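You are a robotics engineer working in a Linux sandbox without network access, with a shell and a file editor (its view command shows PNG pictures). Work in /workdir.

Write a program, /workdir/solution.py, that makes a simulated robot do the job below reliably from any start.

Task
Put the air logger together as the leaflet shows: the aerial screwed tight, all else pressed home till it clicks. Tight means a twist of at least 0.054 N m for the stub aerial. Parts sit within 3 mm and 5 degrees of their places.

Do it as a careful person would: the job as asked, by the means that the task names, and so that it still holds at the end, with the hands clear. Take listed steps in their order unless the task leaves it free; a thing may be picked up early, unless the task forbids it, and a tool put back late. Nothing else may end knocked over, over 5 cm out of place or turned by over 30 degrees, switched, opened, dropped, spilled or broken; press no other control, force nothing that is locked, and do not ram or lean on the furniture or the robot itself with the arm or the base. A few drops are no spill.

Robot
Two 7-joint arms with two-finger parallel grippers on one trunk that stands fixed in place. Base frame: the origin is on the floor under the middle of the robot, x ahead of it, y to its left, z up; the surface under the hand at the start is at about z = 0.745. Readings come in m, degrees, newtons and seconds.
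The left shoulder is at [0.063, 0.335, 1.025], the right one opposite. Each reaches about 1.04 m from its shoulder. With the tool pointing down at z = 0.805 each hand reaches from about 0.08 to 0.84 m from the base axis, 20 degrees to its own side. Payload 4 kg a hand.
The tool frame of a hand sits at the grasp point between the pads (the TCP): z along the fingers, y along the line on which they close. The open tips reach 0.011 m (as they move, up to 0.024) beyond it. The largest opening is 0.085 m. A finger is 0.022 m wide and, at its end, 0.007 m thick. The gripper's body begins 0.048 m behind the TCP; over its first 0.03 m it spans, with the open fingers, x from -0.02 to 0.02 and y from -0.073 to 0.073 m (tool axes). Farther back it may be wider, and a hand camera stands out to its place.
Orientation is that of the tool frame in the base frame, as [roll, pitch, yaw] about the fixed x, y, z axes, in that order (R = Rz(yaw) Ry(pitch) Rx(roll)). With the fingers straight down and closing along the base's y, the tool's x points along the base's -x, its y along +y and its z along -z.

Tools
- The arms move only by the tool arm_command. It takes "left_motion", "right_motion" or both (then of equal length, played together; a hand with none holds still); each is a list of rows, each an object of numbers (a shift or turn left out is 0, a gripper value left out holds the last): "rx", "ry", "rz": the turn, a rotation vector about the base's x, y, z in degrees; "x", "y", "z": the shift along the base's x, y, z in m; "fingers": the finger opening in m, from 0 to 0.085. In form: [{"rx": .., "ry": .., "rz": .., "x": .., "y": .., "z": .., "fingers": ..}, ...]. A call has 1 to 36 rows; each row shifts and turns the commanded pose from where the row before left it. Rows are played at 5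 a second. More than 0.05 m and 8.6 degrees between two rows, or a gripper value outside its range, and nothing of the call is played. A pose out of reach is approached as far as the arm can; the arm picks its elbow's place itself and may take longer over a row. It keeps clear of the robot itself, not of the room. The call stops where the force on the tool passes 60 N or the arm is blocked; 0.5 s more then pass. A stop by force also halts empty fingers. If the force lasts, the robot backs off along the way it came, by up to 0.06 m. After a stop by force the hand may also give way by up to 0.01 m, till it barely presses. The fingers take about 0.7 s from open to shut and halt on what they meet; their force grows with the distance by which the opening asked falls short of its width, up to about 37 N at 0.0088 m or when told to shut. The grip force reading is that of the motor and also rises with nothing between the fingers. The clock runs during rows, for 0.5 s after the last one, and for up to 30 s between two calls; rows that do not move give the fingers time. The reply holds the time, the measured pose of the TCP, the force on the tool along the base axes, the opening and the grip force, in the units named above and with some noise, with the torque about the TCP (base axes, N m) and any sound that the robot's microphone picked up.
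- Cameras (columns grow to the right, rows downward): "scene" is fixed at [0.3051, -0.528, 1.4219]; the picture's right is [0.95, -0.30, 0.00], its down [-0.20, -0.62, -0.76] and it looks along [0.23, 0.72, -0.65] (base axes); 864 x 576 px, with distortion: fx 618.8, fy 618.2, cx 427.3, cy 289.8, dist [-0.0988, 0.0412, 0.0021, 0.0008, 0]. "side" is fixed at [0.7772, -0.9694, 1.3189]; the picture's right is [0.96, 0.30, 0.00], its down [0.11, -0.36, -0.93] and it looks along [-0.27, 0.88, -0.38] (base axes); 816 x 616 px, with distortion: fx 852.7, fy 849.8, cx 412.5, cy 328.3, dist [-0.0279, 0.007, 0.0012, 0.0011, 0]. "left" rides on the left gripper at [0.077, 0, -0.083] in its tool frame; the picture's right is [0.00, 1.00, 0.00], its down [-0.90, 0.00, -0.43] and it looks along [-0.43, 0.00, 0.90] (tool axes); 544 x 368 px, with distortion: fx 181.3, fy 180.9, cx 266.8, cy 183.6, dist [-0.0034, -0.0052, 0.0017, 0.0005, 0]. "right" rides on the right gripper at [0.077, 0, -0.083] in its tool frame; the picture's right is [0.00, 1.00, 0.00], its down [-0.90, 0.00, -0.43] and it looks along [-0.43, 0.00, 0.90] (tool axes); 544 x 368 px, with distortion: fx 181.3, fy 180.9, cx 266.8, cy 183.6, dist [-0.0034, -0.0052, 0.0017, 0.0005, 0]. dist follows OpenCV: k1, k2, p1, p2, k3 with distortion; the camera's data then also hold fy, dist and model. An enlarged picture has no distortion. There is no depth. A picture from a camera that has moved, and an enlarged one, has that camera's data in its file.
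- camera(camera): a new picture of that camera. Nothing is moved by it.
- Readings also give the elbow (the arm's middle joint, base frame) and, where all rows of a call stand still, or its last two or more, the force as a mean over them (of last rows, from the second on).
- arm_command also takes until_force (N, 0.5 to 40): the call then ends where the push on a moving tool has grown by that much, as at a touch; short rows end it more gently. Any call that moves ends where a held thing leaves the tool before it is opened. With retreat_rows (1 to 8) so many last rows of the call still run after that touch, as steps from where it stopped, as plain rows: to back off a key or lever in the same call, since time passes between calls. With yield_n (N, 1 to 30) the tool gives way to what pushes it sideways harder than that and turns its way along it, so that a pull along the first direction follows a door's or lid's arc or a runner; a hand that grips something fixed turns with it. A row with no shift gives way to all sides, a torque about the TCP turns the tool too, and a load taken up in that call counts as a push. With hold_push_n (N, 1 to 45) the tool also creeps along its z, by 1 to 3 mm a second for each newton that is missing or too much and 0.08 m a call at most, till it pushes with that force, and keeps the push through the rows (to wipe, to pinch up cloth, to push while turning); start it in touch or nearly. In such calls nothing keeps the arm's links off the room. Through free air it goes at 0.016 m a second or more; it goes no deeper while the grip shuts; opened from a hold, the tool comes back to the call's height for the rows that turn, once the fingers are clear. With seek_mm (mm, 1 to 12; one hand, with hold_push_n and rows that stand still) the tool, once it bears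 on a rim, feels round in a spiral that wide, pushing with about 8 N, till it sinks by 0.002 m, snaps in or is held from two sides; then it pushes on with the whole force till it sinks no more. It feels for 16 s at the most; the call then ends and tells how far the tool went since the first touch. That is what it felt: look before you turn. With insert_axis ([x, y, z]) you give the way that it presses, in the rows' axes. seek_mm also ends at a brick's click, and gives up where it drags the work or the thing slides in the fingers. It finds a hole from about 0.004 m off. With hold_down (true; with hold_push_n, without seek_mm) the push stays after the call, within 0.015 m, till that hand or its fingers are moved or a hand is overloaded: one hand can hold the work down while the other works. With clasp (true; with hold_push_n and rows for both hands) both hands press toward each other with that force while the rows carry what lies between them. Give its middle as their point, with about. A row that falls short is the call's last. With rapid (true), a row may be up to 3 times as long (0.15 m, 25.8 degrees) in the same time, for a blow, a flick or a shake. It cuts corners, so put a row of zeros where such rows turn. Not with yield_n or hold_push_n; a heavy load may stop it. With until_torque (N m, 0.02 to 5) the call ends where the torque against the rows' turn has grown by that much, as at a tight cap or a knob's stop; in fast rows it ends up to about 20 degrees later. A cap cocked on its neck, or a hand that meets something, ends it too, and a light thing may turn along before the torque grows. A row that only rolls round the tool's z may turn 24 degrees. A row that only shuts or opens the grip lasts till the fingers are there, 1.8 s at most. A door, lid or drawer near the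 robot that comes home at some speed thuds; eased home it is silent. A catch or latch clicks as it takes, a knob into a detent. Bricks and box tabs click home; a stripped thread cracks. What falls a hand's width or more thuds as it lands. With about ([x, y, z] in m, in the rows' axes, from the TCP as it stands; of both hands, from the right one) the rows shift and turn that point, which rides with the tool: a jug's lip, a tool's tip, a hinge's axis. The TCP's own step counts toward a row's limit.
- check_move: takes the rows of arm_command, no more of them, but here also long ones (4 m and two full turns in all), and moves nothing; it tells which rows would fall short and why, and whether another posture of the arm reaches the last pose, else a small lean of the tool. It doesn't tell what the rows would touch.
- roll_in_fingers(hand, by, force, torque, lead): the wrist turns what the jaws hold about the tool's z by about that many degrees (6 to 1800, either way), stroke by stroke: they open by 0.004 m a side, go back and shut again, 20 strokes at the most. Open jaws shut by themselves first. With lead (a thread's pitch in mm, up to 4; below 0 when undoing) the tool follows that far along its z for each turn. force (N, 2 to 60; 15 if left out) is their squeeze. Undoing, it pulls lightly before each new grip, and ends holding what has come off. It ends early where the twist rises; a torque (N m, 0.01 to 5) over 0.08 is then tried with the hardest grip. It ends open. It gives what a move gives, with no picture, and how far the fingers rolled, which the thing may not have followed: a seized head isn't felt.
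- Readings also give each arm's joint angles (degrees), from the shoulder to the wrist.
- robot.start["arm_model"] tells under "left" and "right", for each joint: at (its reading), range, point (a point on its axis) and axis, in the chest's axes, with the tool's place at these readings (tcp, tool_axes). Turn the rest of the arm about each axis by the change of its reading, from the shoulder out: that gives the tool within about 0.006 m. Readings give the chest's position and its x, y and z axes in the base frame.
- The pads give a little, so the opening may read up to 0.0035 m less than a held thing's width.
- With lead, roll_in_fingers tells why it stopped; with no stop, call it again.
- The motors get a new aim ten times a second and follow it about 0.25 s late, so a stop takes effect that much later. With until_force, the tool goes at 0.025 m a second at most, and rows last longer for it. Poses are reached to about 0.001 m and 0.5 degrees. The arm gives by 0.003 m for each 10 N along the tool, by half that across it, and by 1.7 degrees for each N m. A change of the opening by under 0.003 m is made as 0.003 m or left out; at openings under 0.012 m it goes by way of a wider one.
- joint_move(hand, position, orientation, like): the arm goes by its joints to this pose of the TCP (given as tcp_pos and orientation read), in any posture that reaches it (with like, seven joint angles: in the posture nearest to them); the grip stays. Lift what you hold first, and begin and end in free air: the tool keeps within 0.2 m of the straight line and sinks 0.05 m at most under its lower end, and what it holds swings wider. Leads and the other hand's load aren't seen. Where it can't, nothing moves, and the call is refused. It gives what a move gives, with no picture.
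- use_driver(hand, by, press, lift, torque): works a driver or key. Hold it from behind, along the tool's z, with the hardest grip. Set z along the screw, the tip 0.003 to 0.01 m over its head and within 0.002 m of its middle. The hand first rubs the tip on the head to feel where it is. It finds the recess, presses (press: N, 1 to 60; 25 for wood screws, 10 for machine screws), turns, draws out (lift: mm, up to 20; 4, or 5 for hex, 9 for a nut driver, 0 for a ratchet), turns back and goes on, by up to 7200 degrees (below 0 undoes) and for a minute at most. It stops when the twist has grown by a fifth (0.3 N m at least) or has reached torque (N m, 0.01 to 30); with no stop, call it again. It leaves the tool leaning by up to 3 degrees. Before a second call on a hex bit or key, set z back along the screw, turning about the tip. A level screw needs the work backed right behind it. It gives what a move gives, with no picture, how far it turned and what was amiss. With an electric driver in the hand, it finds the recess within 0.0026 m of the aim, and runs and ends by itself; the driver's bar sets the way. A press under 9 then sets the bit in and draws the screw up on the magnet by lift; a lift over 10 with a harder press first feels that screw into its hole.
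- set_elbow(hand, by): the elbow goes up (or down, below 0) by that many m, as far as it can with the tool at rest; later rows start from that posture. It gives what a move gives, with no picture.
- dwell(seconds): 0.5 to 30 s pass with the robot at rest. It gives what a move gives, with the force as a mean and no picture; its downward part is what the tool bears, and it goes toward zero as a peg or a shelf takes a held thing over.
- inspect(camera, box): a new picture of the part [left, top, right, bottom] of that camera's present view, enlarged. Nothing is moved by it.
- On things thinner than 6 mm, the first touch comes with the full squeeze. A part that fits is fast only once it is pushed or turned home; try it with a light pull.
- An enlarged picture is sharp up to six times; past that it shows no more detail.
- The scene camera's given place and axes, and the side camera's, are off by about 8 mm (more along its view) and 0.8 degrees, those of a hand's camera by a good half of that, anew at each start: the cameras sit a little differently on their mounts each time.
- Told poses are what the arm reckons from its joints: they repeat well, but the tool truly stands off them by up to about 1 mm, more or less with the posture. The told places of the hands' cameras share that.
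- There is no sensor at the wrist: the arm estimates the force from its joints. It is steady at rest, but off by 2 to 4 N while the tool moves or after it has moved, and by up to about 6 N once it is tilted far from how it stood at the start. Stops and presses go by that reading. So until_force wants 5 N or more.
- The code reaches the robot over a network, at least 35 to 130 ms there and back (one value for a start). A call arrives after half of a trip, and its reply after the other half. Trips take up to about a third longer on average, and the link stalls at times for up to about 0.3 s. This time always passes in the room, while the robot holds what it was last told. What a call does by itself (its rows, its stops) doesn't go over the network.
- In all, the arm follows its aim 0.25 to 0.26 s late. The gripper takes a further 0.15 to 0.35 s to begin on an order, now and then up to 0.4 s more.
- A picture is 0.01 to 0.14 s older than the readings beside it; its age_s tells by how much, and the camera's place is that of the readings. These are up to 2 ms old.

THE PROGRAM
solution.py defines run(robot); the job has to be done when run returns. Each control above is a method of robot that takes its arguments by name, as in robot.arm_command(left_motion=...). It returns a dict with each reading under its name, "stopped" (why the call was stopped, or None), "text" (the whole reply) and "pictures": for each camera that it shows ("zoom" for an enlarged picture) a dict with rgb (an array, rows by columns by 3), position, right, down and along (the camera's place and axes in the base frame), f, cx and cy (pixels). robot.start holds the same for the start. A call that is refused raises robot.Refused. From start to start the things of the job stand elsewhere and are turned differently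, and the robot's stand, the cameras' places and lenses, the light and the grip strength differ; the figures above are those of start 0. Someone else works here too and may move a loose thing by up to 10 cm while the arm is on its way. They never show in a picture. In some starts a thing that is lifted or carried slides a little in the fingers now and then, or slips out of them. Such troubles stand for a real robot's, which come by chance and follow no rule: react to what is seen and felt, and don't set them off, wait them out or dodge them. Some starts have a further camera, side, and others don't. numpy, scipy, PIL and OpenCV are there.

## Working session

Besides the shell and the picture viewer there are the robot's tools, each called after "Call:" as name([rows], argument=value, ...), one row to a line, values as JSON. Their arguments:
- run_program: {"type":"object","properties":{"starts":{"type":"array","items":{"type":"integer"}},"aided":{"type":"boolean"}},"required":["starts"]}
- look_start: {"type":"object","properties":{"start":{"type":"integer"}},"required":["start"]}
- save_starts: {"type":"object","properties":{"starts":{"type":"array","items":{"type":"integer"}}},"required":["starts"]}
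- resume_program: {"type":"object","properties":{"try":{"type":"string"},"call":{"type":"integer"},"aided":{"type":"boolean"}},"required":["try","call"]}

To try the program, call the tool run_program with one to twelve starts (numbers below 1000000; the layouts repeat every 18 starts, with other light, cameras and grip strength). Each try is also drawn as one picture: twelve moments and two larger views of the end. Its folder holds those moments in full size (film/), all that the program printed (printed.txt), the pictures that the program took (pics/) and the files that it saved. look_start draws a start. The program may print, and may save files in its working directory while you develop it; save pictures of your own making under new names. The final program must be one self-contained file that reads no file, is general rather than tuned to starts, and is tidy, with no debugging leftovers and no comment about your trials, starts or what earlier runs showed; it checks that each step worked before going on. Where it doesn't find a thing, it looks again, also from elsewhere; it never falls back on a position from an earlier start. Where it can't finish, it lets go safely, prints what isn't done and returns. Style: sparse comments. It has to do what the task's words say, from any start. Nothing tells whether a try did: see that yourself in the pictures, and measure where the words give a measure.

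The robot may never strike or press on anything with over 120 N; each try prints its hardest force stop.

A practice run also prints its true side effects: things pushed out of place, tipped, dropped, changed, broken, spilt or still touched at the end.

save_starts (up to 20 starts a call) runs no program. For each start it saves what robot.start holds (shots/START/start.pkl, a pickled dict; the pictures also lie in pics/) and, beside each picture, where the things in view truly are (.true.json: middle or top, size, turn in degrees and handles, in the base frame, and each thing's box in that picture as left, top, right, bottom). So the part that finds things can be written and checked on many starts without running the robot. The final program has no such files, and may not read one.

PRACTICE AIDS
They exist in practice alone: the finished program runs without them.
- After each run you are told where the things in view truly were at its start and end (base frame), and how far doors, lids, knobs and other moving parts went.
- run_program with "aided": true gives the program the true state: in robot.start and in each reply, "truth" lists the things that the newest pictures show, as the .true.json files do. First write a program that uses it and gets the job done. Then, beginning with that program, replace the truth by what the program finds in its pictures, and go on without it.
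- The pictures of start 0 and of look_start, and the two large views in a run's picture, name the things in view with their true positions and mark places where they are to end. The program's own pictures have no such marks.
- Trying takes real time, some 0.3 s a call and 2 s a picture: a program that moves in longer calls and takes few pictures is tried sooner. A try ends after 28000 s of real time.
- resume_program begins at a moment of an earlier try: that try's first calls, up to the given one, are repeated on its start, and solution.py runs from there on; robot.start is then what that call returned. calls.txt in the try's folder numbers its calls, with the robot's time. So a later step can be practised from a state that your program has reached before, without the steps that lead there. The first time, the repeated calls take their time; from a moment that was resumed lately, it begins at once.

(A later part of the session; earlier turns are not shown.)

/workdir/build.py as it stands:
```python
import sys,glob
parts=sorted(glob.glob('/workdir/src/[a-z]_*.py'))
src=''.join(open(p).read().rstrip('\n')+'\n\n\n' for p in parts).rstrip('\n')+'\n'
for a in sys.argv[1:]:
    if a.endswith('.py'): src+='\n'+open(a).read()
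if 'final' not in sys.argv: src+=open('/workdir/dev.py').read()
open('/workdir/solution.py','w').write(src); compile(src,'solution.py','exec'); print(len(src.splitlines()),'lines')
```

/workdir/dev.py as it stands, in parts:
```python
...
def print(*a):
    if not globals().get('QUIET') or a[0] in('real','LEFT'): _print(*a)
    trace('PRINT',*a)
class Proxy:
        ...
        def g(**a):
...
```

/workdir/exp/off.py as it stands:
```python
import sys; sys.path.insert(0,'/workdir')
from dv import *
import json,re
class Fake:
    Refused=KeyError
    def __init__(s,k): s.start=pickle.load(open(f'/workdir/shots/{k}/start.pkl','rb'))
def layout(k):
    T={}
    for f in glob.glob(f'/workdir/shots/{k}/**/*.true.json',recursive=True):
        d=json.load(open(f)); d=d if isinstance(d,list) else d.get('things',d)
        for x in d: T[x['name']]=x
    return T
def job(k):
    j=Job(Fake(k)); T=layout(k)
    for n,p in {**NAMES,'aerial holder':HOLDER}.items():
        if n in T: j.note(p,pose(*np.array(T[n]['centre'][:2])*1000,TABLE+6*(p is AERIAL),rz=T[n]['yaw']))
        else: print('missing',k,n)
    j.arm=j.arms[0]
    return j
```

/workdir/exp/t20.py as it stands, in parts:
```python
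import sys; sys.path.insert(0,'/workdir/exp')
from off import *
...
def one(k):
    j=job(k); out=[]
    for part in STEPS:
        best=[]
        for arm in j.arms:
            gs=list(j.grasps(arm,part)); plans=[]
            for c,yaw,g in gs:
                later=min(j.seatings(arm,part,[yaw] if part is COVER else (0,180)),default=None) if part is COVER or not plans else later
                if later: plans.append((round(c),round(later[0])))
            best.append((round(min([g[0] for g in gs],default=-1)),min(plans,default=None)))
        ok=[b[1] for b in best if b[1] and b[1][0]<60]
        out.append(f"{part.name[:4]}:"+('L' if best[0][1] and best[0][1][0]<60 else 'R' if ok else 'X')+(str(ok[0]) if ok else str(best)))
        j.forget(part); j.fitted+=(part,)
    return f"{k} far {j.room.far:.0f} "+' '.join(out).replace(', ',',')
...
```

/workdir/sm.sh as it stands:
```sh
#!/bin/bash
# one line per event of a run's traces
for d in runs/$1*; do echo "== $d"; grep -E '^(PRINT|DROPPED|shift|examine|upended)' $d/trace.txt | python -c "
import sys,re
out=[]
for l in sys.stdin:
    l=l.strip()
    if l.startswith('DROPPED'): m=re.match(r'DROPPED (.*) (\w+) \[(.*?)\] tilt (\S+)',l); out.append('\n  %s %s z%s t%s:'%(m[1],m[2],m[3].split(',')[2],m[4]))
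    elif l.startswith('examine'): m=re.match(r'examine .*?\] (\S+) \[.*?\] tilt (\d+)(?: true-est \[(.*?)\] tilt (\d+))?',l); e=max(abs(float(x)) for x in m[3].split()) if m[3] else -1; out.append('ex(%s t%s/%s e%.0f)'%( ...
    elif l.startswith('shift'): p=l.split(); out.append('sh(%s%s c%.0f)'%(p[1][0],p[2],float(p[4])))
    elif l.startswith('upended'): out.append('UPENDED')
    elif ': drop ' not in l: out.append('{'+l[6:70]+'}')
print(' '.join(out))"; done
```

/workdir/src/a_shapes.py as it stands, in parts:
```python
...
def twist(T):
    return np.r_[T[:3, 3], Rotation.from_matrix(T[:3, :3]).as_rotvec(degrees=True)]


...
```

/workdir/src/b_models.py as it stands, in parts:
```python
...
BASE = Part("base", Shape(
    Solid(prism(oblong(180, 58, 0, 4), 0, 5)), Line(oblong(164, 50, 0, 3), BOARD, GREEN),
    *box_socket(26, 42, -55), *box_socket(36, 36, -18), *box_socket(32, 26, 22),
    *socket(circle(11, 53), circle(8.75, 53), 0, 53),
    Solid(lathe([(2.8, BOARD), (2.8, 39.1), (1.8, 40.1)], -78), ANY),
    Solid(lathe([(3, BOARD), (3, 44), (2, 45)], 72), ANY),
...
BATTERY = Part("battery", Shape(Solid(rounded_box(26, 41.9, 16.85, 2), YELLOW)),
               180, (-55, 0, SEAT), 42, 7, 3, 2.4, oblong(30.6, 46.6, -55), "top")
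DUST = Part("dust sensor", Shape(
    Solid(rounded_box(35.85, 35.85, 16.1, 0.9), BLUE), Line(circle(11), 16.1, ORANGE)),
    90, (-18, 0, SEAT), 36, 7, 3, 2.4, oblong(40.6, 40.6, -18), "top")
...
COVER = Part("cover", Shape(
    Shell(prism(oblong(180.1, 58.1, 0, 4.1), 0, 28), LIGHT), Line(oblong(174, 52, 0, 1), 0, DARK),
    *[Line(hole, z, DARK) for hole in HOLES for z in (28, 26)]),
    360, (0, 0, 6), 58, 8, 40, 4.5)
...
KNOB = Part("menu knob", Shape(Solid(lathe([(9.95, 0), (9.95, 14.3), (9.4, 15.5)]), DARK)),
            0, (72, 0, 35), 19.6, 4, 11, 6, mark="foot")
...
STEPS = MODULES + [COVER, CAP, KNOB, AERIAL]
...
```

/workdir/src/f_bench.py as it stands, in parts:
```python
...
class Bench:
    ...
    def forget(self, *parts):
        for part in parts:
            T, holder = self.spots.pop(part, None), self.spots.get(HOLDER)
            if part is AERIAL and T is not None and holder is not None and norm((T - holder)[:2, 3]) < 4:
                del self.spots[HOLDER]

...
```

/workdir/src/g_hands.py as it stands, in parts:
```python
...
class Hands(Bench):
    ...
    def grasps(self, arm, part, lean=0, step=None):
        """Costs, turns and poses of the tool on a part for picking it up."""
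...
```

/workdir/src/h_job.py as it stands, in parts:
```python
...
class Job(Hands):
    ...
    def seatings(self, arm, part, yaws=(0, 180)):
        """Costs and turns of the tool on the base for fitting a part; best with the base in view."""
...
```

```bash
cd /workdir; cat layouts.txt | head -40; cat > exp/t21.py <<'E'
import sys; sys.path.insert(0,'/workdir/exp')
from off import *
for k,part in ((1,COVER),(7,KNOB),(14,BATTERY),(16,COVER),(17,DUST),(9,COVER)):
    j=job(k)
    for p in STEPS[:STEPS.index(part)]: j.forget(p); j.fitted+=(p,)
    print('==',k,part.name,twist(j.spots[part])[[0,1,5]],'base',twist(j.spots[BASE])[[0,1,5]],j.room,[a.shoulder for a in j.arms])
    for arm in j.arms:
        print(arm.hand,'seatings',[(round(c),y) for c,y in j.seatings(arm,part)])
        for lean in (0,20,-20,35,50,-40):
            print('   ',lean,[(round(c),y) for c,y,g in sorted(j.grasps(arm,part,lean,90 if part.period==180 else None),key=lambda g:g[0])[:4]])
E
python exp/t21.py
```

```text
0 [0.5308, 0.3344, 1.007] [0.3756, -0.02, 1.0371] [179.9, 0.0, -179.9] [-180.0, 0.0, -180.0] [ 0.3051 -0.528   1.4219] [0.0001, -0.0, 1.0248] ['scene', 'right', 'left', 'side']
     logger base [0.548, 0.219, 0.768] [0.18, 0.058, 0.046] -149.0 0 [0.745, 0.791]
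     battery pack [0.348, 0.227, 0.753] [0.026, 0.042, 0.017] -1.0 0 [0.745, 0.762]
     dust sensor [0.485, 0.378, 0.753] [0.036, 0.036, 0.016] -11.0 0 [0.745, 0.761]
     display module [0.374, 0.337, 0.757] [0.032, 0.026, 0.023] -75.0 0 [0.745, 0.768]
     gas sensor [0.687, 0.233, 0.754] [0.017, 0.017, 0.018] -111.0 0 [0.745, 0.763]
     logger cover [0.473, 0.002, 0.759] [0.18, 0.058, 0.028] -68.0 0 [0.745, 0.773]
     inlet cap [0.524, -0.174, 0.753] [0.027, 0.027, 0.016] -155.0 0 [0.745, 0.761]
     menu knob [0.349, -0.064, 0.753] [0.02, 0.02, 0.016] -173.0 0 [0.745, 0.761]
     stub aerial [0.677, 0.012, 0.79] [0.014, 0.014, 0.078] 80.0 0 [0.751, 0.829]
     air logger leaflet [0.844, 0.129, 0.878] [0.42, 0.193, 0.265] -84.0 0 [0.745, 1.01]
     aerial holder [0.677, 0.012, 0.752] [0.05, 0.05, 0.014] -100.0 0 [0.745, 0.759]
1 [0.3958, 0.373, 1.0109] [0.373, -0.0489, 1.0836] [179.9, 0.1, 179.9] [180.0, 0.0, -180.0] [ 0.6829 -0.2879  1.5363] [0.0001, -0.0002, 1.0247] ['scene', 'right', 'left', 'side']
     logger base [0.43, 0.078, 0.768] [0.18, 0.058, 0.046] 90.0 0 [0.745, 0.791]
     battery pack [0.525, 0.015, 0.753] [0.026, 0.042, 0.017] 81.0 0 [0.745, 0.762]
     dust sensor [0.369, 0.373, 0.753] [0.036, 0.036, 0.016] -59.0 0 [0.745, 0.761]
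     display module [0.486, 0.284, 0.757] [0.032, 0.026, 0.023] -75.0 0 [0.745, 0.768]
     gas sensor [0.417, 0.283, 0.754] [0.017, 0.017, 0.018] -120.0 0 [0.745, 0.763]
     logger cover [0.292, 0.1, 0.759] [0.18, 0.058, 0.028] 6.0 0 [0.745, 0.773]
     inlet cap [0.3, -0.07, 0.753] [0.027, 0.027, 0.016] -20.0 0 [0.745, 0.761]
     menu knob [0.286, -0.019, 0.753] [0.02, 0.02, 0.016] 177.0 0 [0.745, 0.761]
     stub aerial [0.564, -0.05, 0.79] [0.014, 0.014, 0.078] 111.0 0 [0.751, 0.829]
     aerial holder [0.564, -0.05, 0.752] [0.05, 0.05, 0.014] -69.0 0 [0.745, 0.759]
2 [0.4388, 0.4203, 1.0923] [0.5364, -0.0842, 0.9917] [180.0, 0.2, -179.9] [180.0, 0.1, 180.0] [ 0.0783 -0.3489  1.3983] [0.0001, -0.0001, 1.0248] ['scene', 'right', 'left', 'side']
     logger base [0.614, 0.249, 0.768] [0.18, 0.058, 0.046] 84.0 0 [0.745, 0.791]
     battery pack [0.403, 0.361, 0.753] [0.026, 0.042, 0.017] -115.0 0 [0.745, 0.762]
     dust sensor [0.471, 0.423, 0.753] [0.036, 0.036, 0.016] 71.0 0 [0.745, 0.761]
     display module [0.546, 0.096, 0.757] [0.032, 0.026, 0.023] -138.0 0 [0.745, 0.768]
     gas sensor [0.46, 0.074, 0.754] [0.017, 0.017, 0.018] 53.0 0 [0.745, 0.763]
     logger cover [0.424, 0.232, 0.759] [0.18, 0.058, 0.028] -169.0 0 [0.745, 0.773]
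     inlet cap [0.508, -0.008, 0.753] [0.027, 0.027, 0.016] -168.0 0 [0.745, 0.761]
     menu knob [0.445, 0.126, 0.753] [0.02, 0.02, 0.016] -166.0 0 [0.745, 0.761]
     stub aerial [0.578, -0.01, 0.79] [0.014, 0.014, 0.078] 59.0 0 [0.751, 0.829]
     aerial holder [0.578, -0.01, 0.752] [0.05, 0.05, 0.014] -121.0 0 [0.745, 0.759]
     air logger leaflet [0.803, 0.13, 0.878] [0.42, 0.193, 0.265] -96.0 0 [0.745, 1.01]
     steel thumb nut [0.495, -0.458, 0.849] [0.019, 0.019, 0.012] -90.0 0 [0.843, 0.855]
     fan guard [0.495, -0.5, 0.839] [0.104, 0.044, 0.008] -90.0 0 [0.835, 0.843]
     dust filter [0.495, -0.5, 0.831] [0.11, 0.051, 0.008] -90.0 0 [0.827, 0.835]
3 [0.4466, 0.3093, 1.0369] [0.3754, -0.0223, 1.0218] [179.8, 0.1, -180.0] [179.9, 0.0, -179.9] [ 0.8173 -0.264   1.6077] [-0.0001, 0.0001, 1.0248] ['scene', 'right', 'left', 'side']
     logger base [0.499, 0.123, 0.768] [0.18, 0.058, 0.046] -33.0 0 [0.745, 0.791]
== 1 cover [292. 100.   6.] base [430.  78.  90.] Room(side=465.0, far=np.float64(604.2987094010625), top=840.0) [array([  55.9,  326.4, 1024.7]), array([  63.1, -334.7, 1024.7])]
left seatings [(174, 0), (174, 180)]
    0 [(2, 0), (4, 180)]
    20 []
    -20 [(2, 0)]
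    35 []
    50 []
    -40 [(104, 0)]
right seatings [(174, 0), (174, 180)]
    0 [(2, 0), (4, 180)]
    20 [(4, 180)]
    -20 [(2, 0)]
    35 [(32, 180)]
    50 []
    -40 [(104, 0)]
missing 7 aerial holder
== 7 menu knob [709. -22.  24.] base [631. 363. -26.] Room(side=np.float64(472.1623089750273), far=np.float64(774.1378885644966), top=840.0) [array([  61.6,  335.2, 1024.8]), array([  60.4, -335.4, 1024.8])]
left seatings [(20, 0), (-20, 180)]
    0 []
    20 [(0, 300), (0, 315), (1, 285), (1, 330)]
    -20 [(4, 60), (4, 75), (5, 165), (5, 90)]
    35 [(0, 300), (0, 315), (1, 285), (1, 330)]
    50 [(0, 300), (0, 315), (1, 285), (1, 330)]
    -40 [(4, 60), (4, 75), (5, 165), (5, 90)]
right seatings []
    0 []
    20 [(0, 0), (0, 15), (1, 345), (1, 30)]
    -20 [(3, 105), (4, 255), (4, 120), (4, 240)]
    35 [(0, 15), (1, 345), (1, 30), (1, 330)]
    50 [(1, 345), (1, 330), (1, 45), (2, 315)]
    -40 [(3, 105), (4, 255), (4, 120), (4, 240)]
== 14 battery [309. 356. -67.] base [534. 190. -44.] Room(side=465.0, far=np.float64(625.2290728712245), top=840.0) [array([  57.3,  334.7, 1024.9]), array([  63.7, -333.9, 1024.9])]
left seatings [(-20, 0), (20, 180)]
    0 []
    20 [(6, 180)]
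    -20 [(1, 90), (5, 0)]
    35 [(5, 270), (7, 180)]
    50 [(4, 180), (5, 270), (73, 0)]
    -40 [(1, 90), (5, 0), (119, 180)]
right seatings [(20, 180)]
    0 []
    20 [(41, 180), (193, 90)]
    -20 [(44, 0), (196, 270)]
    35 [(1, 180)]
    50 [(1, 180)]
    -40 [(5, 0)]
== 16 cover [308. 318.   3.] base [379. 166.  90.] Room(side=np.float64(516.7754499315961), far=np.float64(560.7808995485428), top=840.0) [array([  60.97,  335.12, 1024.8 ]), array([  61.93, -335.08, 1024.8 ])]
left seatings [(0, 0), (0, 180)]
    0 []
    20 [(7, 180)]
    -20 [(1, 0)]
    35 [(6, 180)]
    50 [(6, 180)]
    -40 [(0, 0)]
right seatings [(0, 0), (0, 180)]
    0 [(136, 0), (137, 180)]
    20 [(200, 0)]
    -20 [(201, 180)]
    35 []
    50 []
    -40 []
== 17 dust sensor [306. 245. -39.] base [ 386.  120. -180.] Room(side=465.0, far=np.float64(567.0319152664847), top=840.0) [array([  60.4,  335.4, 1024.8]), array([  62.4, -334.9, 1024.8])]
left seatings [(-20, 0), (20, 180)]
    0 []
    20 [(5, 270), (6, 180)]
    -20 [(1, 0), (4, 90)]
    35 [(5, 180), (6, 270)]
    50 [(4, 270), (9, 180)]
    -40 [(4, 90), (17, 0)]
right seatings [(-20, 0), (20, 180)]
    0 [(62, 90), (64, 180), (65, 0), (67, 270)]
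    20 [(2, 180), (18, 90), (192, 0)]
    -20 [(4, 0), (23, 270), (190, 180)]
    35 [(2, 180)]
    50 [(6, 180)]
    -40 [(20, 0)]
== 9 cover [376.  17.  82.] base [470. 114. -86.] Room(side=465.0, far=560.0, top=840.0) [array([  62.9,  334.4, 1024.8]), array([  64. , -333.7, 1024.8])]
left seatings [(33, 0), (33, 180)]
    0 [(2, 180), (4, 0)]
    20 [(2, 180), (4, 0)]
    -20 [(2, 180), (5, 0)]
    35 [(33, 0), (37, 180)]
    50 [(101, 0)]
    -40 [(55, 180), (61, 0)]
right seatings [(33, 0), (33, 180)]
    0 [(1, 0), (5, 180)]
    20 [(2, 0), (5, 180)]
    -20 [(1, 0), (5, 180)]
    35 [(8, 0), (57, 180)]
    50 []
    -40 [(15, 180)]
```

```bash
cd /workdir; python build.py
```

```text
1800 lines
```

Call:
run_program(starts=[34,32,33,35,18,19,20,25], aided=true)

```text
start 34: the program ran to its end; ended at 874 s after 515 calls; force stops 0; side effects: none; picture: runs/027_start34/film.png
truly, at the start (base frame, m): logger base middle [0.379, 0.166, 0.768], turned 90.0 degrees; battery pack middle [0.483, 0.261, 0.753], turned 89.0 degrees; dust sensor middle [0.475, 0.371, 0.753], turned 24.0 degrees; display module middle [0.391, 0.454, 0.757], turned 22.0 degrees; gas sensor middle [0.479, -0.072, 0.754], turned 78.0 degrees; logger cover middle [0.308, 0.318, 0.759], turned 3.0 degrees; inlet cap middle [0.3, 0.205, 0.753], turned 42.0 degrees; menu knob middle [0.228, 0.146, 0.753], turned -70.0 degrees; stub aerial middle [0.52, 0.042, 0.79], turned 113.0 degrees; aerial holder middle [0.52, 0.042, 0.752], turned -67.0 degrees; air logger leaflet middle [0.717, 0.2, 0.878], turned -90.0 degrees; steel thumb nut middle [0.445, -0.358, 0.849], turned -90.0 degrees; fan guard middle [0.445, -0.4, 0.839], turned -90.0 degrees; dust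 filter middle [0.445, -0.4, 0.831], turned -90.0 degrees; fan shroud middle [0.445, -0.4, 0.822], turned -90.0 degrees; new fan middle [0.445, -0.4, 0.807], turned -90.0 degrees
truly, at the end (base frame, m): logger base middle [0.379, 0.166, 0.768], turned 89.0 degrees; battery pack middle [0.378, 0.111, 0.761], turned -91.0 degrees; dust sensor middle [0.379, 0.148, 0.761], turned 89.0 degrees; display module middle [0.379, 0.188, 0.764], turned -91.0 degrees; gas sensor middle [0.38, 0.219, 0.762], turned 37.0 degrees; logger cover middle [0.379, 0.166, 0.765], turned 89.0 degrees; inlet cap middle [0.379, 0.148, 0.782], turned 166.0 degrees; menu knob middle [0.38, 0.238, 0.788], turned 125.0 degrees; stub aerial middle [0.378, 0.088, 0.819], turned -178.0 degrees; aerial holder middle [0.52, 0.042, 0.752], turned -67.0 degrees; air logger leaflet middle [0.717, 0.2, 0.878], turned -90.0 degrees
battery: not found: base
battery: the battery is not where it was
dust sensor: the dust sensor is not where it was
display: the display is not where it was
gas sensor: the gas sensor is not where it was
cover: the cover is not where it was
inlet cap: the inlet cap is not where it was
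menu knob: the menu knob is not where it was
aerial: the aerial is not where it was
The logger is assembled.
real 1133 cpu 107 pictures 184

start 32: the program ran to its end; ended at 571 s after 347 calls; force stops 0; side effects: none; picture: runs/027_start32/film.png
truly, at the start (base frame, m): logger base middle [0.534, 0.19, 0.768], turned -44.0 degrees; battery pack middle [0.309, 0.356, 0.753], turned -67.0 degrees; dust sensor middle [0.56, 0.339, 0.753], turned -10.0 degrees; display module middle [0.386, -0.083, 0.757], turned -150.0 degrees; gas sensor middle [0.513, 0.304, 0.754], turned -74.0 degrees; logger cover middle [0.325, 0.063, 0.759], turned 108.0 degrees; inlet cap middle [0.377, -0.151, 0.753], turned 3.0 degrees; menu knob middle [0.457, 0.002, 0.753], turned 150.0 degrees; stub aerial middle [0.51, -0.053, 0.79], turned 93.0 degrees; aerial holder middle [0.51, -0.053, 0.752], turned -87.0 degrees; air logger leaflet middle [0.747, 0.189, 0.878], turned -89.0 degrees
truly, at the end (base frame, m): logger base middle [0.519, 0.179, 0.768], turned -58.0 degrees; battery pack middle [0.49, 0.225, 0.761], turned -58.0 degrees; dust sensor middle [0.509, 0.194, 0.761], turned -58.0 degrees; display module middle [0.531, 0.16, 0.764], turned -58.0 degrees; gas sensor middle [0.547, 0.134, 0.762], turned 66.0 degrees; logger cover middle [0.519, 0.179, 0.765], turned -58.0 degrees; inlet cap middle [0.509, 0.194, 0.782], turned 6.0 degrees; menu knob middle [0.557, 0.118, 0.788], turned -75.0 degrees; stub aerial middle [0.477, 0.245, 0.819], turned 112.0 degrees; air logger leaflet middle [0.747, 0.189, 0.878], turned -89.0 degrees; steel thumb nut middle [0.495, -0.458, 0.849], turned -90.0 degrees; fan guard middle [0.495, -0.5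, 0.839], turned -90.0 degrees; dust filter middle [0.495, -0.5, 0.831], turned -90.0 degrees; steel thumb nut middle [0.495, -0.542, 0.849], turned -90.0 degrees; fan shroud middle [0.495, -0.5, 0.822], turned -90.0 degrees; new fan middle [0.495, -0.5, 0.807], turned -90.0 degrees
The logger is assembled.
real 824 cpu 41 pictures 99

start 33: the program ran to its end; ended at 597 s after 336 calls; force stops 0; side effects: none; picture: runs/027_start33/film.png
truly, at the start (base frame, m): logger base middle [0.522, 0.165, 0.768], turned -94.0 degrees; battery pack middle [0.399, 0.169, 0.753], turned -157.0 degrees; dust sensor middle [0.536, 0.387, 0.753], turned -172.0 degrees; display module middle [0.617, 0.152, 0.757], turned -24.0 degrees; gas sensor middle [0.519, 0.287, 0.754], turned 146.0 degrees; logger cover middle [0.384, -0.094, 0.759], turned 88.0 degrees; inlet cap middle [0.474, 0.333, 0.753], turned 177.0 degrees; menu knob middle [0.601, -0.05, 0.753], turned 143.0 degrees; stub aerial middle [0.618, 0.055, 0.79], turned 58.0 degrees; aerial holder middle [0.618, 0.055, 0.752], turned -122.0 degrees
truly, at the end (base frame, m): logger base middle [0.525, 0.165, 0.768], turned -92.0 degrees; battery pack middle [0.527, 0.22, 0.761], turned 88.0 degrees; dust sensor middle [0.525, 0.183, 0.761], turned 88.0 degrees; display module middle [0.524, 0.143, 0.764], turned 88.0 degrees; gas sensor middle [0.522, 0.112, 0.762], turned -47.0 degrees; logger cover middle [0.525, 0.165, 0.765], turned -92.0 degrees; inlet cap middle [0.525, 0.183, 0.782], turned 89.0 degrees; menu knob middle [0.522, 0.093, 0.788], turned 35.0 degrees; stub aerial middle [0.528, 0.243, 0.819], turned 122.0 degrees; aerial holder middle [0.618, 0.055, 0.752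], turned -122.0 degrees; air logger leaflet middle [0.803, 0.13, 0.878], turned -91.0 degrees; file server middle [0.545, -0.45, 0.797], turned -90.0 degrees; clogged fan middle [0.435, -0.62, 0.755], turned -90.0 degrees
menu knob: the menu knob is not where it was
The logger is assembled.
real 824 cpu 36 pictures 104

start 35: the program ran to its end; ended at 619 s after 371 calls; force stops 0; side effects: none; picture: runs/027_start35/film.png
truly, at the start (base frame, m): logger base middle [0.386, 0.121, 0.768], turned -180.0 degrees; battery pack middle [0.25, 0.105, 0.753], turned 157.0 degrees; dust sensor middle [0.305, 0.245, 0.753], turned -39.0 degrees; display module middle [0.48, 0.343, 0.757], turned -178.0 degrees; gas sensor middle [0.366, 0.014, 0.754], turned 177.0 degrees; logger cover middle [0.527, 0.147, 0.759], turned -88.0 degrees; inlet cap middle [0.444, 0.199, 0.753], turned -140.0 degrees; menu knob middle [0.286, -0.073, 0.753], turned -63.0 degrees; stub aerial middle [0.488, -0.083, 0.79], turned 83.0 degrees; aerial holder middle [0.488, -0.083, 0.752], turned -97.0 degrees; air logger leaflet middle [0.692, 0.137, 0.878], turned -89.0 degrees
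truly, at the end (base frame, m): logger base middle [0.384, 0.122, 0.768], turned -179.0 degrees; battery pack middle [0.439, 0.123, 0.761], turned 1.0 degrees; dust sensor middle [0.402, 0.123, 0.761], turned 1.0 degrees; display module middle [0.362, 0.122, 0.764], turned -179.0 degrees; gas sensor middle [0.331, 0.122, 0.762], turned -135.0 degrees; logger cover middle [0.384, 0.122, 0.765], turned -179.0 degrees; inlet cap middle [0.402, 0.123, 0.782], turned 100.0 degrees; menu knob middle [0.312, 0.122, 0.788], turned -10.0 degrees; stub aerial middle [0.462, 0.123, 0.819], turned -164.0 degrees; air logger leaflet middle [0.692, 0.137, 0.878], turned -89.0 degrees; steel thumb nut middle [0.445, -0.458, 0.849], turned -90.0 degrees; aerial holder middle [0.488, -0.083, 0.752], turned -97.0 degrees; fan guard middle [0.445, -0.5, 0.839], turned -90.0 degrees; dust filter middle [0.445, -0.5, 0.831], turned -90.0 degrees; steel thumb nut middle [0.445, -0.542, 0.849], turned -90.0 degrees; fan shroud middle [0.445, -0.5, 0.822], turned -90.0 degrees
dust sensor: the dust sensor is not where it was
REFUSED joint_move it found no way there; nothing moved left [0.28 0.01 0.83] [180. -20. 120.]
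dust sensor: it slipped out of the fingers
The logger is assembled.
real 872 cpu 57 pictures 108

start 18: the program ran to its end; ended at 535 s after 313 calls; force stops 0; side effects: none; picture: runs/027_start18/film.png
truly, at the start (base frame, m): logger base middle [0.548, 0.219, 0.768], turned -149.0 degrees; battery pack middle [0.348, 0.227, 0.753], turned -1.0 degrees; dust sensor middle [0.485, 0.378, 0.753], turned -11.0 degrees; display module middle [0.374, 0.337, 0.757], turned -75.0 degrees; gas sensor middle [0.688, 0.233, 0.754], turned -111.0 degrees; logger cover middle [0.473, 0.002, 0.759], turned -68.0 degrees; inlet cap middle [0.524, -0.174, 0.753], turned -155.0 degrees; menu knob middle [0.349, -0.065, 0.753], turned -173.0 degrees; stub aerial middle [0.677, 0.011, 0.79], turned 80.0 degrees; aerial holder middle [0.677, 0.011, 0.752], turned -100.0 degrees
truly, at the end (base frame, m): logger base middle [0.541, 0.228, 0.768], turned -158.0 degrees; battery pack middle [0.592, 0.249, 0.761], turned -158.0 degrees; dust sensor middle [0.558, 0.235, 0.761], turned -158.0 degrees; display module middle [0.521, 0.22, 0.764], turned 22.0 degrees; gas sensor middle [0.492, 0.208, 0.762], turned -50.0 degrees; logger cover middle [0.541, 0.228, 0.765], turned -158.0 degrees; inlet cap middle [0.558, 0.235, 0.782], turned 98.0 degrees; menu knob middle [0.475, 0.201, 0.788], turned -97.0 degrees; stub aerial middle [0.614, 0.258, 0.819], turned -138.0 degrees; air logger leaflet middle [0.844, 0.128, 0.878], turned -84.0 degrees; aerial holder middle [0.677, 0.011, 0.752], turned -100.0 degrees; file server middle [0.545, -0.45, 0.797], turned -90.0 degrees; clogged fan middle [0.435, -0.62, 0.755], turned -90.0 degrees
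The logger is assembled.
real 771 cpu 40 pictures 91

start 19: the program ran to its end; ended at 568 s after 328 calls; force stops 0; side effects: none; picture: runs/027_start19/film.png
truly, at the start (base frame, m): logger base middle [0.43, 0.079, 0.768], turned 90.0 degrees; battery pack middle [0.525, 0.015, 0.753], turned 81.0 degrees; dust sensor middle [0.369, 0.373, 0.753], turned -59.0 degrees; display module middle [0.486, 0.284, 0.757], turned -75.0 degrees; gas sensor middle [0.417, 0.283, 0.754], turned -120.0 degrees; logger cover middle [0.292, 0.1, 0.759], turned 6.0 degrees; inlet cap middle [0.3, -0.07, 0.753], turned -20.0 degrees; menu knob middle [0.286, -0.019, 0.753], turned 177.0 degrees; stub aerial middle [0.564, -0.049, 0.79], turned 111.0 degrees; aerial holder middle [0.564, -0.049, 0.752], turned -69.0 degrees; air logger leaflet middle [0.746, 0.069, 0.878], turned -96.0 degrees; steel thumb nut middle [0.445, -0.458, 0.849], turned -90.0 degrees
truly, at the end (base frame, m): logger base middle [0.437, 0.078, 0.768], turned 84.0 degrees; battery pack middle [0.432, 0.024, 0.761], turned -96.0 degrees; dust sensor middle [0.435, 0.061, 0.761], turned -6.0 degrees; display module middle [0.439, 0.1, 0.764], turned -96.0 degrees; gas sensor middle [0.442, 0.131, 0.762], turned 144.0 degrees; logger cover middle [0.437, 0.078, 0.765], turned 84.0 degrees; inlet cap middle [0.435, 0.061, 0.782], turned 124.0 degrees; menu knob middle [0.444, 0.15, 0.788], turned 139.0 degrees; stub aerial middle [0.429, 0.001, 0.819], turned -90.0 degrees; aerial holder middle [0.564, -0.049, 0.752], turned -69.0 degrees; steel thumb nut middle [0.445, -0.458, 0.849], turned -90.0 degrees; fan guard middle [0.445, -0.5, 0.839], turned -90.0 degrees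; dust filter middle [0.445, -0.5, 0.831], turned -90.0 degrees; steel thumb nut middle [0.445, -0.542, 0.849], turned -90.0 degrees; fan shroud middle [0.445, -0.5, 0.822], turned -90.0 degrees; new fan middle [0.445, -0.5, 0.807], turned -90.0 degrees
dust sensor: the base is not where it was
The logger is assembled.
real 805 cpu 43 pictures 100

start 20: the program ran to its end; ended at 598 s after 337 calls; force stops 0; side effects: none; picture: runs/027_start20/film.png
truly, at the start (base frame, m): logger base middle [0.614, 0.249, 0.768], turned 84.0 degrees; battery pack middle [0.403, 0.361, 0.753], turned -115.0 degrees; dust sensor middle [0.471, 0.423, 0.753], turned 71.0 degrees; display module middle [0.546, 0.096, 0.757], turned -138.0 degrees; gas sensor middle [0.46, 0.074, 0.754], turned 53.0 degrees; logger cover middle [0.424, 0.232, 0.759], turned -169.0 degrees; inlet cap middle [0.508, -0.008, 0.753], turned -168.0 degrees; menu knob middle [0.445, 0.126, 0.753], turned -166.0 degrees; stub aerial middle [0.578, -0.01, 0.79], turned 59.0 degrees; aerial holder middle [0.578, -0.01, 0.752], turned -121.0 degrees; steel thumb nut middle [0.495, -0.458, 0.849], turned -90.0 degrees; air logger leaflet middle [0.803, 0.13, 0.878], turned -96.0 degrees; fan guard middle [0.495, -0.5, 0.839], turned -90.0 degrees; dust filter middle [0.495, -0.5, 0.831], turned -90.0 degrees; fan shroud middle [0.495, -0.5, 0.822], turned -90.0 degrees
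truly, at the end (base frame, m): logger base middle [0.624, 0.246, 0.768], turned 77.0 degrees; battery pack middle [0.611, 0.193, 0.761], turned -103.0 degrees; dust sensor middle [0.62, 0.229, 0.761], turned 167.0 degrees; display module middle [0.629, 0.268, 0.764], turned 77.0 degrees; gas sensor middle [0.636, 0.298, 0.762], turned -26.0 degrees; logger cover middle [0.624, 0.246, 0.765], turned 77.0 degrees; inlet cap middle [0.62, 0.229, 0.782], turned -63.0 degrees; menu knob middle [0.64, 0.317, 0.788], turned 122.0 degrees; stub aerial middle [0.606, 0.17, 0.819], turned 168.0 degrees; air logger leaflet middle [0.803, 0.13, 0.878], turned -96.0 degrees; aerial holder middle [0.578, -0.01, 0.752], turned -121.0 degrees; file server middle [0.495, -0.5, 0.797], turned -90.0 degrees; clogged fan middle [0.385, -0.67, 0.755], turned -90.0 degrees
cover: it slipped out of the fingers
The logger is assembled.
real 905 cpu 111 pictures 97

start 25: the program ran to its end; ended at 777 s after 385 calls; force stops 0; side effects: none; picture: runs/027_start25/film.png
truly, at the start (base frame, m): logger base middle [0.63, 0.363, 0.768], turned -26.0 degrees; battery pack middle [0.464, 0.212, 0.753], turned -90.0 degrees; dust sensor middle [0.462, 0.321, 0.753], turned 21.0 degrees; display module middle [0.561, 0.203, 0.757], turned 155.0 degrees; gas sensor middle [0.577, 0.102, 0.754], turned -82.0 degrees; logger cover middle [0.724, 0.168, 0.759], turned 99.0 degrees; inlet cap middle [0.514, 0.078, 0.753], turned 7.0 degrees; menu knob middle [0.709, -0.022, 0.753], turned 24.0 degrees; stub aerial middle [0.586, -0.112, 0.79], turned 67.0 degrees; aerial holder middle [0.586, -0.112, 0.752], turned -113.0 degrees
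truly, at the end (base frame, m): logger base middle [0.627, 0.362, 0.768], turned -27.0 degrees; battery pack middle [0.579, 0.388, 0.761], turned -27.0 degrees; dust sensor middle [0.611, 0.371, 0.761], turned -27.0 degrees; display module middle [0.647, 0.352, 0.764], turned -27.0 degrees; gas sensor middle [0.675, 0.338, 0.762], turned 106.0 degrees; logger cover middle [0.627, 0.362, 0.765], turned -27.0 degrees; inlet cap middle [0.611, 0.371, 0.782], turned 10.0 degrees; menu knob middle [0.691, 0.329, 0.788], turned -131.0 degrees; stub aerial middle [0.558, 0.398, 0.819], turned 124.0 degrees; steel thumb nut middle [0.595, -0.458, 0.849], turned -90.0 degrees; fan guard middle [0.595, -0.5, 0.839], turned -90.0 degrees; dust filter middle [0.595, -0.5, 0.831], turned -90.0 degrees; steel thumb nut middle [0.595, -0.542, 0.849], turned -90.0 degrees; fan shroud middle [0.595, -0.5, 0.822], turned -90.0 degrees; new fan middle [0.595, -0.5, 0.807], turned -90.0 degrees
battery: it slipped out of the fingers
cover: it slipped out of the fingers
cover: it slipped out of the fingers
The logger is assembled.
real 1147 cpu 229 pictures 114
```

```bash
cd /workdir; cp -r src src_027; ./sm.sh 027; grep -vE '^\s+\[' runs/027_start34/trace.txt | head -90 | cut -c1-200
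```

```text
== runs/027_start18
{The logger is assembled.} {real 771 cpu 40 pictures 91}
== runs/027_start19
{dust sensor: the base is not where it was} {The logger is assembled.} {real 805 cpu 43 pictures 100}
== runs/027_start20
{cover: it slipped out of the fingers} ex(0.96 t0/0 e0) {The logger is assembled.} {real 905 cpu 111 pictures 97}
== runs/027_start25
{battery: it slipped out of the fingers} ex(0.82 t0/0 e1) {cover: it slipped out of the fingers} ex(0.96 t1/0 e0) {cover: it slipped out of the fingers} ex(0.97 t1/0 e0) sh(l20 c0) {The logger is assembled.} {real 1147 cpu 229 pictures 114}
== runs/027_start32
sh(l20 c6) {The logger is assembled.} {real 824 cpu 41 pictures 99}
== runs/027_start33
{menu knob: the menu knob is not where it was} {The logger is assembled.} {real 824 cpu 36 pictures 104}
== runs/027_start34
{battery: not found: base} {battery: the battery is not where it was} {dust sensor: the dust sensor is not where it was} {display: the display is not where it was} {gas sensor: the gas sensor is not where it was} {cover: the cover is not where it was} sh(l20 c7) {inlet cap: the inlet cap is not where it was} {menu knob: the menu knob is not where it was} {aerial: the aerial is not where it was} {The logger is assembled.} {real 1133 cpu 107 pictures 184}
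== runs/027_start35
{dust sensor: the dust sensor is not where it was} sh(l20 c6) {REFUSED joint_move it found no way there; nothing moved left [0.} {dust sensor: it slipped out of the fingers} ex(0.94 t1/0 e0) {The logger is assembled.} {real 872 cpu 57 pictures 108}
discover base [378. 174.] 0.43 [377.19 165.52 749.04   0.02   0.09  89.66]
discover base [378. 216.] 0.24 [376.04 211.14 745.89  -0.01   0.03 -89.01]
discover base [376. 132.] 0.21 [376.34 130.36 746.98  -0.04   0.   -91.1 ]
discover base [378.  90.] 0.17 [376.62  97.83 743.85   0.02  -0.   -90.45]
discover cover [652. 376.] 0.22 [650.65 366.89 744.18   0.01   0.01 -90.28]
discover cover [296. 328.] 0.57 [302.92 322.46 753.46  -0.3   -0.3    3.12]
discover cover [296. 328.] 0.45 [294.21 324.64 750.61  -0.04   0.43   3.93]
discover cover [650. 334.] 0.28 [650.24 324.05 744.83  -0.    -0.01 -90.29]
discover cover [650. 228.] 0.28 [649.71 221.71 745.89  -0.01   0.02  89.7 ]
discover aerial holder [520.  42.] 0.96 [520.21  45.28 759.96   0.23   0.14  22.53]
discover battery [482. 270.] 0.95 [481.75 264.44 756.37   0.07   0.05  88.76]
discover dust sensor [476. 380.] 0.96 [473.99 375.85 757.14   0.09  -0.05  24.22]
discover inlet cap [292. 212.] 0.76 [297.67 206.8  754.86  -0.08   0.2    0.1 ]
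discover display [392. 464.] 0.97 [391.97 457.95 758.22   0.12   0.28  22.12]
discover menu knob [222. 152.] 1.0 [224.25 147.25 754.33   0.1   -0.08   2.12]
discover gas sensor [478. -70.] 0.66 [473.5  -71.   749.02   0.12  -0.14   0.44]
discover gas sensor [478. -70.] 0.64 [479.38 -71.75 747.75   0.25   0.13   0.44]
discover gas sensor [ 626. -200.] 0.18 [ 623.63 -213.89  744.62   -0.01    0.04   -0.16]
discover gas sensor [622. 172.] 0.26 [631.81 187.55 745.81   0.    -0.03  -0.38]
discover gas sensor [622.  10.] 0.13 [638.45  26.71 745.    -0.01  -0.01   0.33]
discover base [378. 172.] 0.51 [380.69 172.49 751.54   0.12  -0.07  89.24]
discover base [378. 172.] 0.51 [380.2  164.88 749.62  -0.03   0.09  89.56]
discover base [380. 214.] 0.27 [380.64 210.57 746.35  -0.01   0.   -91.71]
discover base [378. 130.] 0.24 [379.35 129.33 746.88  -0.03  -0.01 -91.52]
discover base [380. 256.] 0.14 [379.51 230.81 744.6   -0.02  -0.01 -88.63]
discover cover [254. 328.] 0.4 [ 266.01  326.27  738.68   -0.09    0.25 -176.87]
discover cover [312. 328.] 0.97 [309.83 320.84 760.26  -0.25   0.15   3.15]
discover gas sensor [480. -70.] 0.68 [476.95 -70.98 750.01   0.15  -0.19  -4.1 ]
discover gas sensor [480. -70.] 0.7 [481.83 -71.7  750.61   0.22   0.2    0.41]
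discover base [374. 174.] 0.42 [375.16 163.99 749.33  -0.01   0.15  89.42]
discover base [374. 216.] 0.26 [374.24 209.16 746.22  -0.04   0.02 -89.12]
discover base [374. 132.] 0.26 [374.13 158.73 745.97   0.04   0.05  88.59]
discover base [374. 258.] 0.17 [373.91 240.85 745.77  -0.03   0.01 -89.8 ]
PRINT battery: not found: base
discover base [378. 174.] 0.7 [378.5  168.34 756.16  -0.08   0.27  89.78]
calib view 0.79 [380.86 163.39 760.53  -0.46  -0.15  89.43]
calib view 0.74 [382.01 166.54 760.71  -0.07  -0.06  89.5 ]
calib view 0.8 [379.64 169.01 760.82   0.31   0.07  89.57]
calib view 0.73 [377.19 166.49 760.27   0.06   0.33  89.5 ]
calib [ 1.41 -6.12 14.32  0.03  0.26  0.09] [379.64 166.11 745.     0.     0.    89.52] 0.18111463950995688
recheck battery 0.44 [489.19 262.1  756.37   0.07   0.05  88.69] [-2.18 -7.49 -0.07] true-est [ -6.2   -1.1  -11.79] tilt 0
PRINT battery: the battery is not where it was
discover battery [484. 262.] 1.0 [483.18 261.58 745.     0.     0.    88.76]
plan left -17.287549612880085 180
recheck battery 1.0 [483.4  261.7  745.     0.    -0.    88.78] [ 0.12 -0.21  0.02] true-est [-0.4  -0.7  -0.42] tilt 0
recheck battery 1.0 [483.51 261.67 745.     0.     0.    88.67] [-0.02 -0.11 -0.11] true-est [-0.51 -0.67 -0.42] tilt 0
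grip 1.0 [ 0.33  0.15 -0.24 -0.1  -0.2  -0.13] true-est [-0.4   0.77 -0.42] tilt 0
carry 0 2
recheck base 0.76 [379.59 166.16 745.     0.     0.    89.43] [ 0.06  0.04 -0.09] true-est [-0.59 -0.16  0.5 ] tilt 0
regauge (1.0, [-0.02, -0.01, -0.01, -0.0]) (1.0, [-0.01, -0.01, -0.02, 0.0]) (1.0, [-0.14, -0.02, 0.14, -0.19]) (1.0, [-0.02, -0.01, -0.01, -0.0]) true-est [ 0.15 -0.15 -0.03] tilt 0
come_in 0.0
recheck base 0.62 [379.7  166.24 745.     0.     0.    89.46] [ 0.08 -0.1   0.02] true-est [-0.7  -0.24  0.5 ] tilt 0
regauge (1.0, [0.01, 0.03, 0.0, -0.0]) (1.0, [0.01, 0.03, 0.01, -0.0]) (1.0, [0.05, 0.03, 0.1, -0.99]) (1.0, [0.01, 0.03, 0.0, -0.0]) true-est [-0.28 -0.36 -0.23] tilt 0
before [-0.18  0.31  4.7 ]
touch [-0.18  0.31  1.4 ]  
pushed [-0.08  0.31  0.2 ]   snap
recheck base 0.73 [379.08 166.15 745.     0.     0.    89.36] [-0.1   0.62 -0.1 ] true-est [-0.08 -0.15  0.5 ] tilt 0
DONE battery ['snap'] 1.0 height [-0.02 -0.28  0.74] seat err [ 0.01 -0.96  0.4 ] tilt 0
recheck dust sensor 0.33 [479.84 375.14 757.14   0.09  -0.05  24.14] [ 5.04 -3.05 -0.08] true-est [ -4.83  -4.13 -12.19] tilt 0
PRINT dust sensor: the dust sensor is not where it was
discover dust sensor [478. 370.] 0.97 [475.05 371.09 745.    -0.    -0.    24.31]
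plan left -19.35727839730862 0
recheck dust sensor 0.86 [475.05 371.38 745.    -0.    -0.    24.25] [ 0.12  0.26 -0.06] true-est [-0.05 -0.38 -0.05] tilt 0
recheck dust sensor 0.98 [475.37 371.38 745.     0.    -0.    24.18] [ 0.29 -0.13 -0.06] true-est [-0.37 -0.38 -0.05] tilt 0
grip 0.97 [-0.1  -0.12 -0.48  0.2  -0.1  -0.23] true-est [-0.45  0.27 -0.05] tilt 0
carry 0 2
recheck base 0.76 [378.94 166.76 745.     0.     0.    88.98] [ 0.61  0.15 -0.38] true-est [ 0.06 -0.76  0.5 ] tilt 0
regauge (0.97, [-0.02, -0.02, 0.0, 0.0]) (0.97, [-0.02, -0.02, 0.0, 0.0]) (0.96, [-0.24, -0.02, 0.25, 0.01]) (0.97, [-0.02, -0.02, 0.0, 0.0]) true-est [-0.01  0.03 -0.15] tilt 0
come_in 0.0
recheck base 0.6 [379.19 166.2  745.     0.     0.    89.32] [-0.55 -0.26  0.33] true-est [-0.19 -0.2   0.5 ] tilt 0
regauge (0.75, [-0.0, 0.02, 0.0, 0.0]) (0.75, [-0.0, 0.02, 0.01, 0.0]) (0.75, [-0.23, 0.0, 0.23, -0.03]) (0.75, [-0.0, 0.02, 0.0, 0.0]) true-est [-0.51  0.44  0.25] tilt 0
before [-0.32 -0.31  4.9 ]
touch [ 0.18 -0.11  1.  ]  
pushed [-0.12 -0.11 -0.6 ]   snap
recheck base 0.67 [379.04 166.27 745.     0.     0.    89.26] [ 0.06  0.15 -0.06] true-est [-0.04 -0.27  0.5 ] tilt 0
DONE dust sensor ['snap'] 0.8 height [-0.02 -0.29  0.51] seat err [ 0.   -0.31  0.4 ] tilt 0
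recheck display 0.41 [395.39 456.1  758.22   0.13   0.28  21.69] [ 2.47 -3.   -0.43] true-est [ -4.45  -2.09 -12.82] tilt 0
PRINT display: the display is not where it was
discover display [396. 446.] 1.0 [391.89 453.44 745.     0.     0.    21.68]
plan left -16.84771192397995 0
recheck display 0.94 [391.86 453.55 745.     0.    -0.    21.75] [0.   0.11 0.07] true-est [-0.86  0.45  0.4 ] tilt 0
recheck display 0.94 [391.64 453.76 745.    -0.     0.    21.81] [-0.12  0.28  0.07] true-est [-0.64  0.24  0.4 ] tilt 0
grip 0.89 [-0.2  -0.17  0.11 -0.    0.1  -0.03] true-est [ 0.07 -0.09  0.4 ] tilt 0
carry 0 2
recheck base 0.8 [379.1  166.19 745.     0.    -0.    89.3 ] [-0.08 -0.06  0.05] true-est [-0.1  -0.19  0.5 ] tilt 0
regauge (0.94, [0.01, -0.0, 0.0, -0.0]) (0.94, [0.0, -0.0, 0.01, -0.0]) (0.94, [0.05, -0.0, -0.04, -0.02]) (0.94, [0.01, -0.0, 0.0, -0.0]) true-est [-0.4   0.42  0.6 ] tilt 0
come_in 0.0
recheck base 0.71 [378.82 166.06 745.     0.    -0.    89.25] [-0.13  0.28 -0.06] true-est [ 0.18 -0.06  0.5 ] tilt 0
regauge (0.9, [0.02, 0.0, 0.01, 0.0]) (0.9, [0.01, 0.0, 0.03, 0.0]) (0.9, [0.18, 0.01, -0.15, 0.15]) (0.9, [0.02, 0.0, 0.01, 0.0]) true-est [0.36 0.64 0.71] tilt 0
before [0.22 0.63 5.09]
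```

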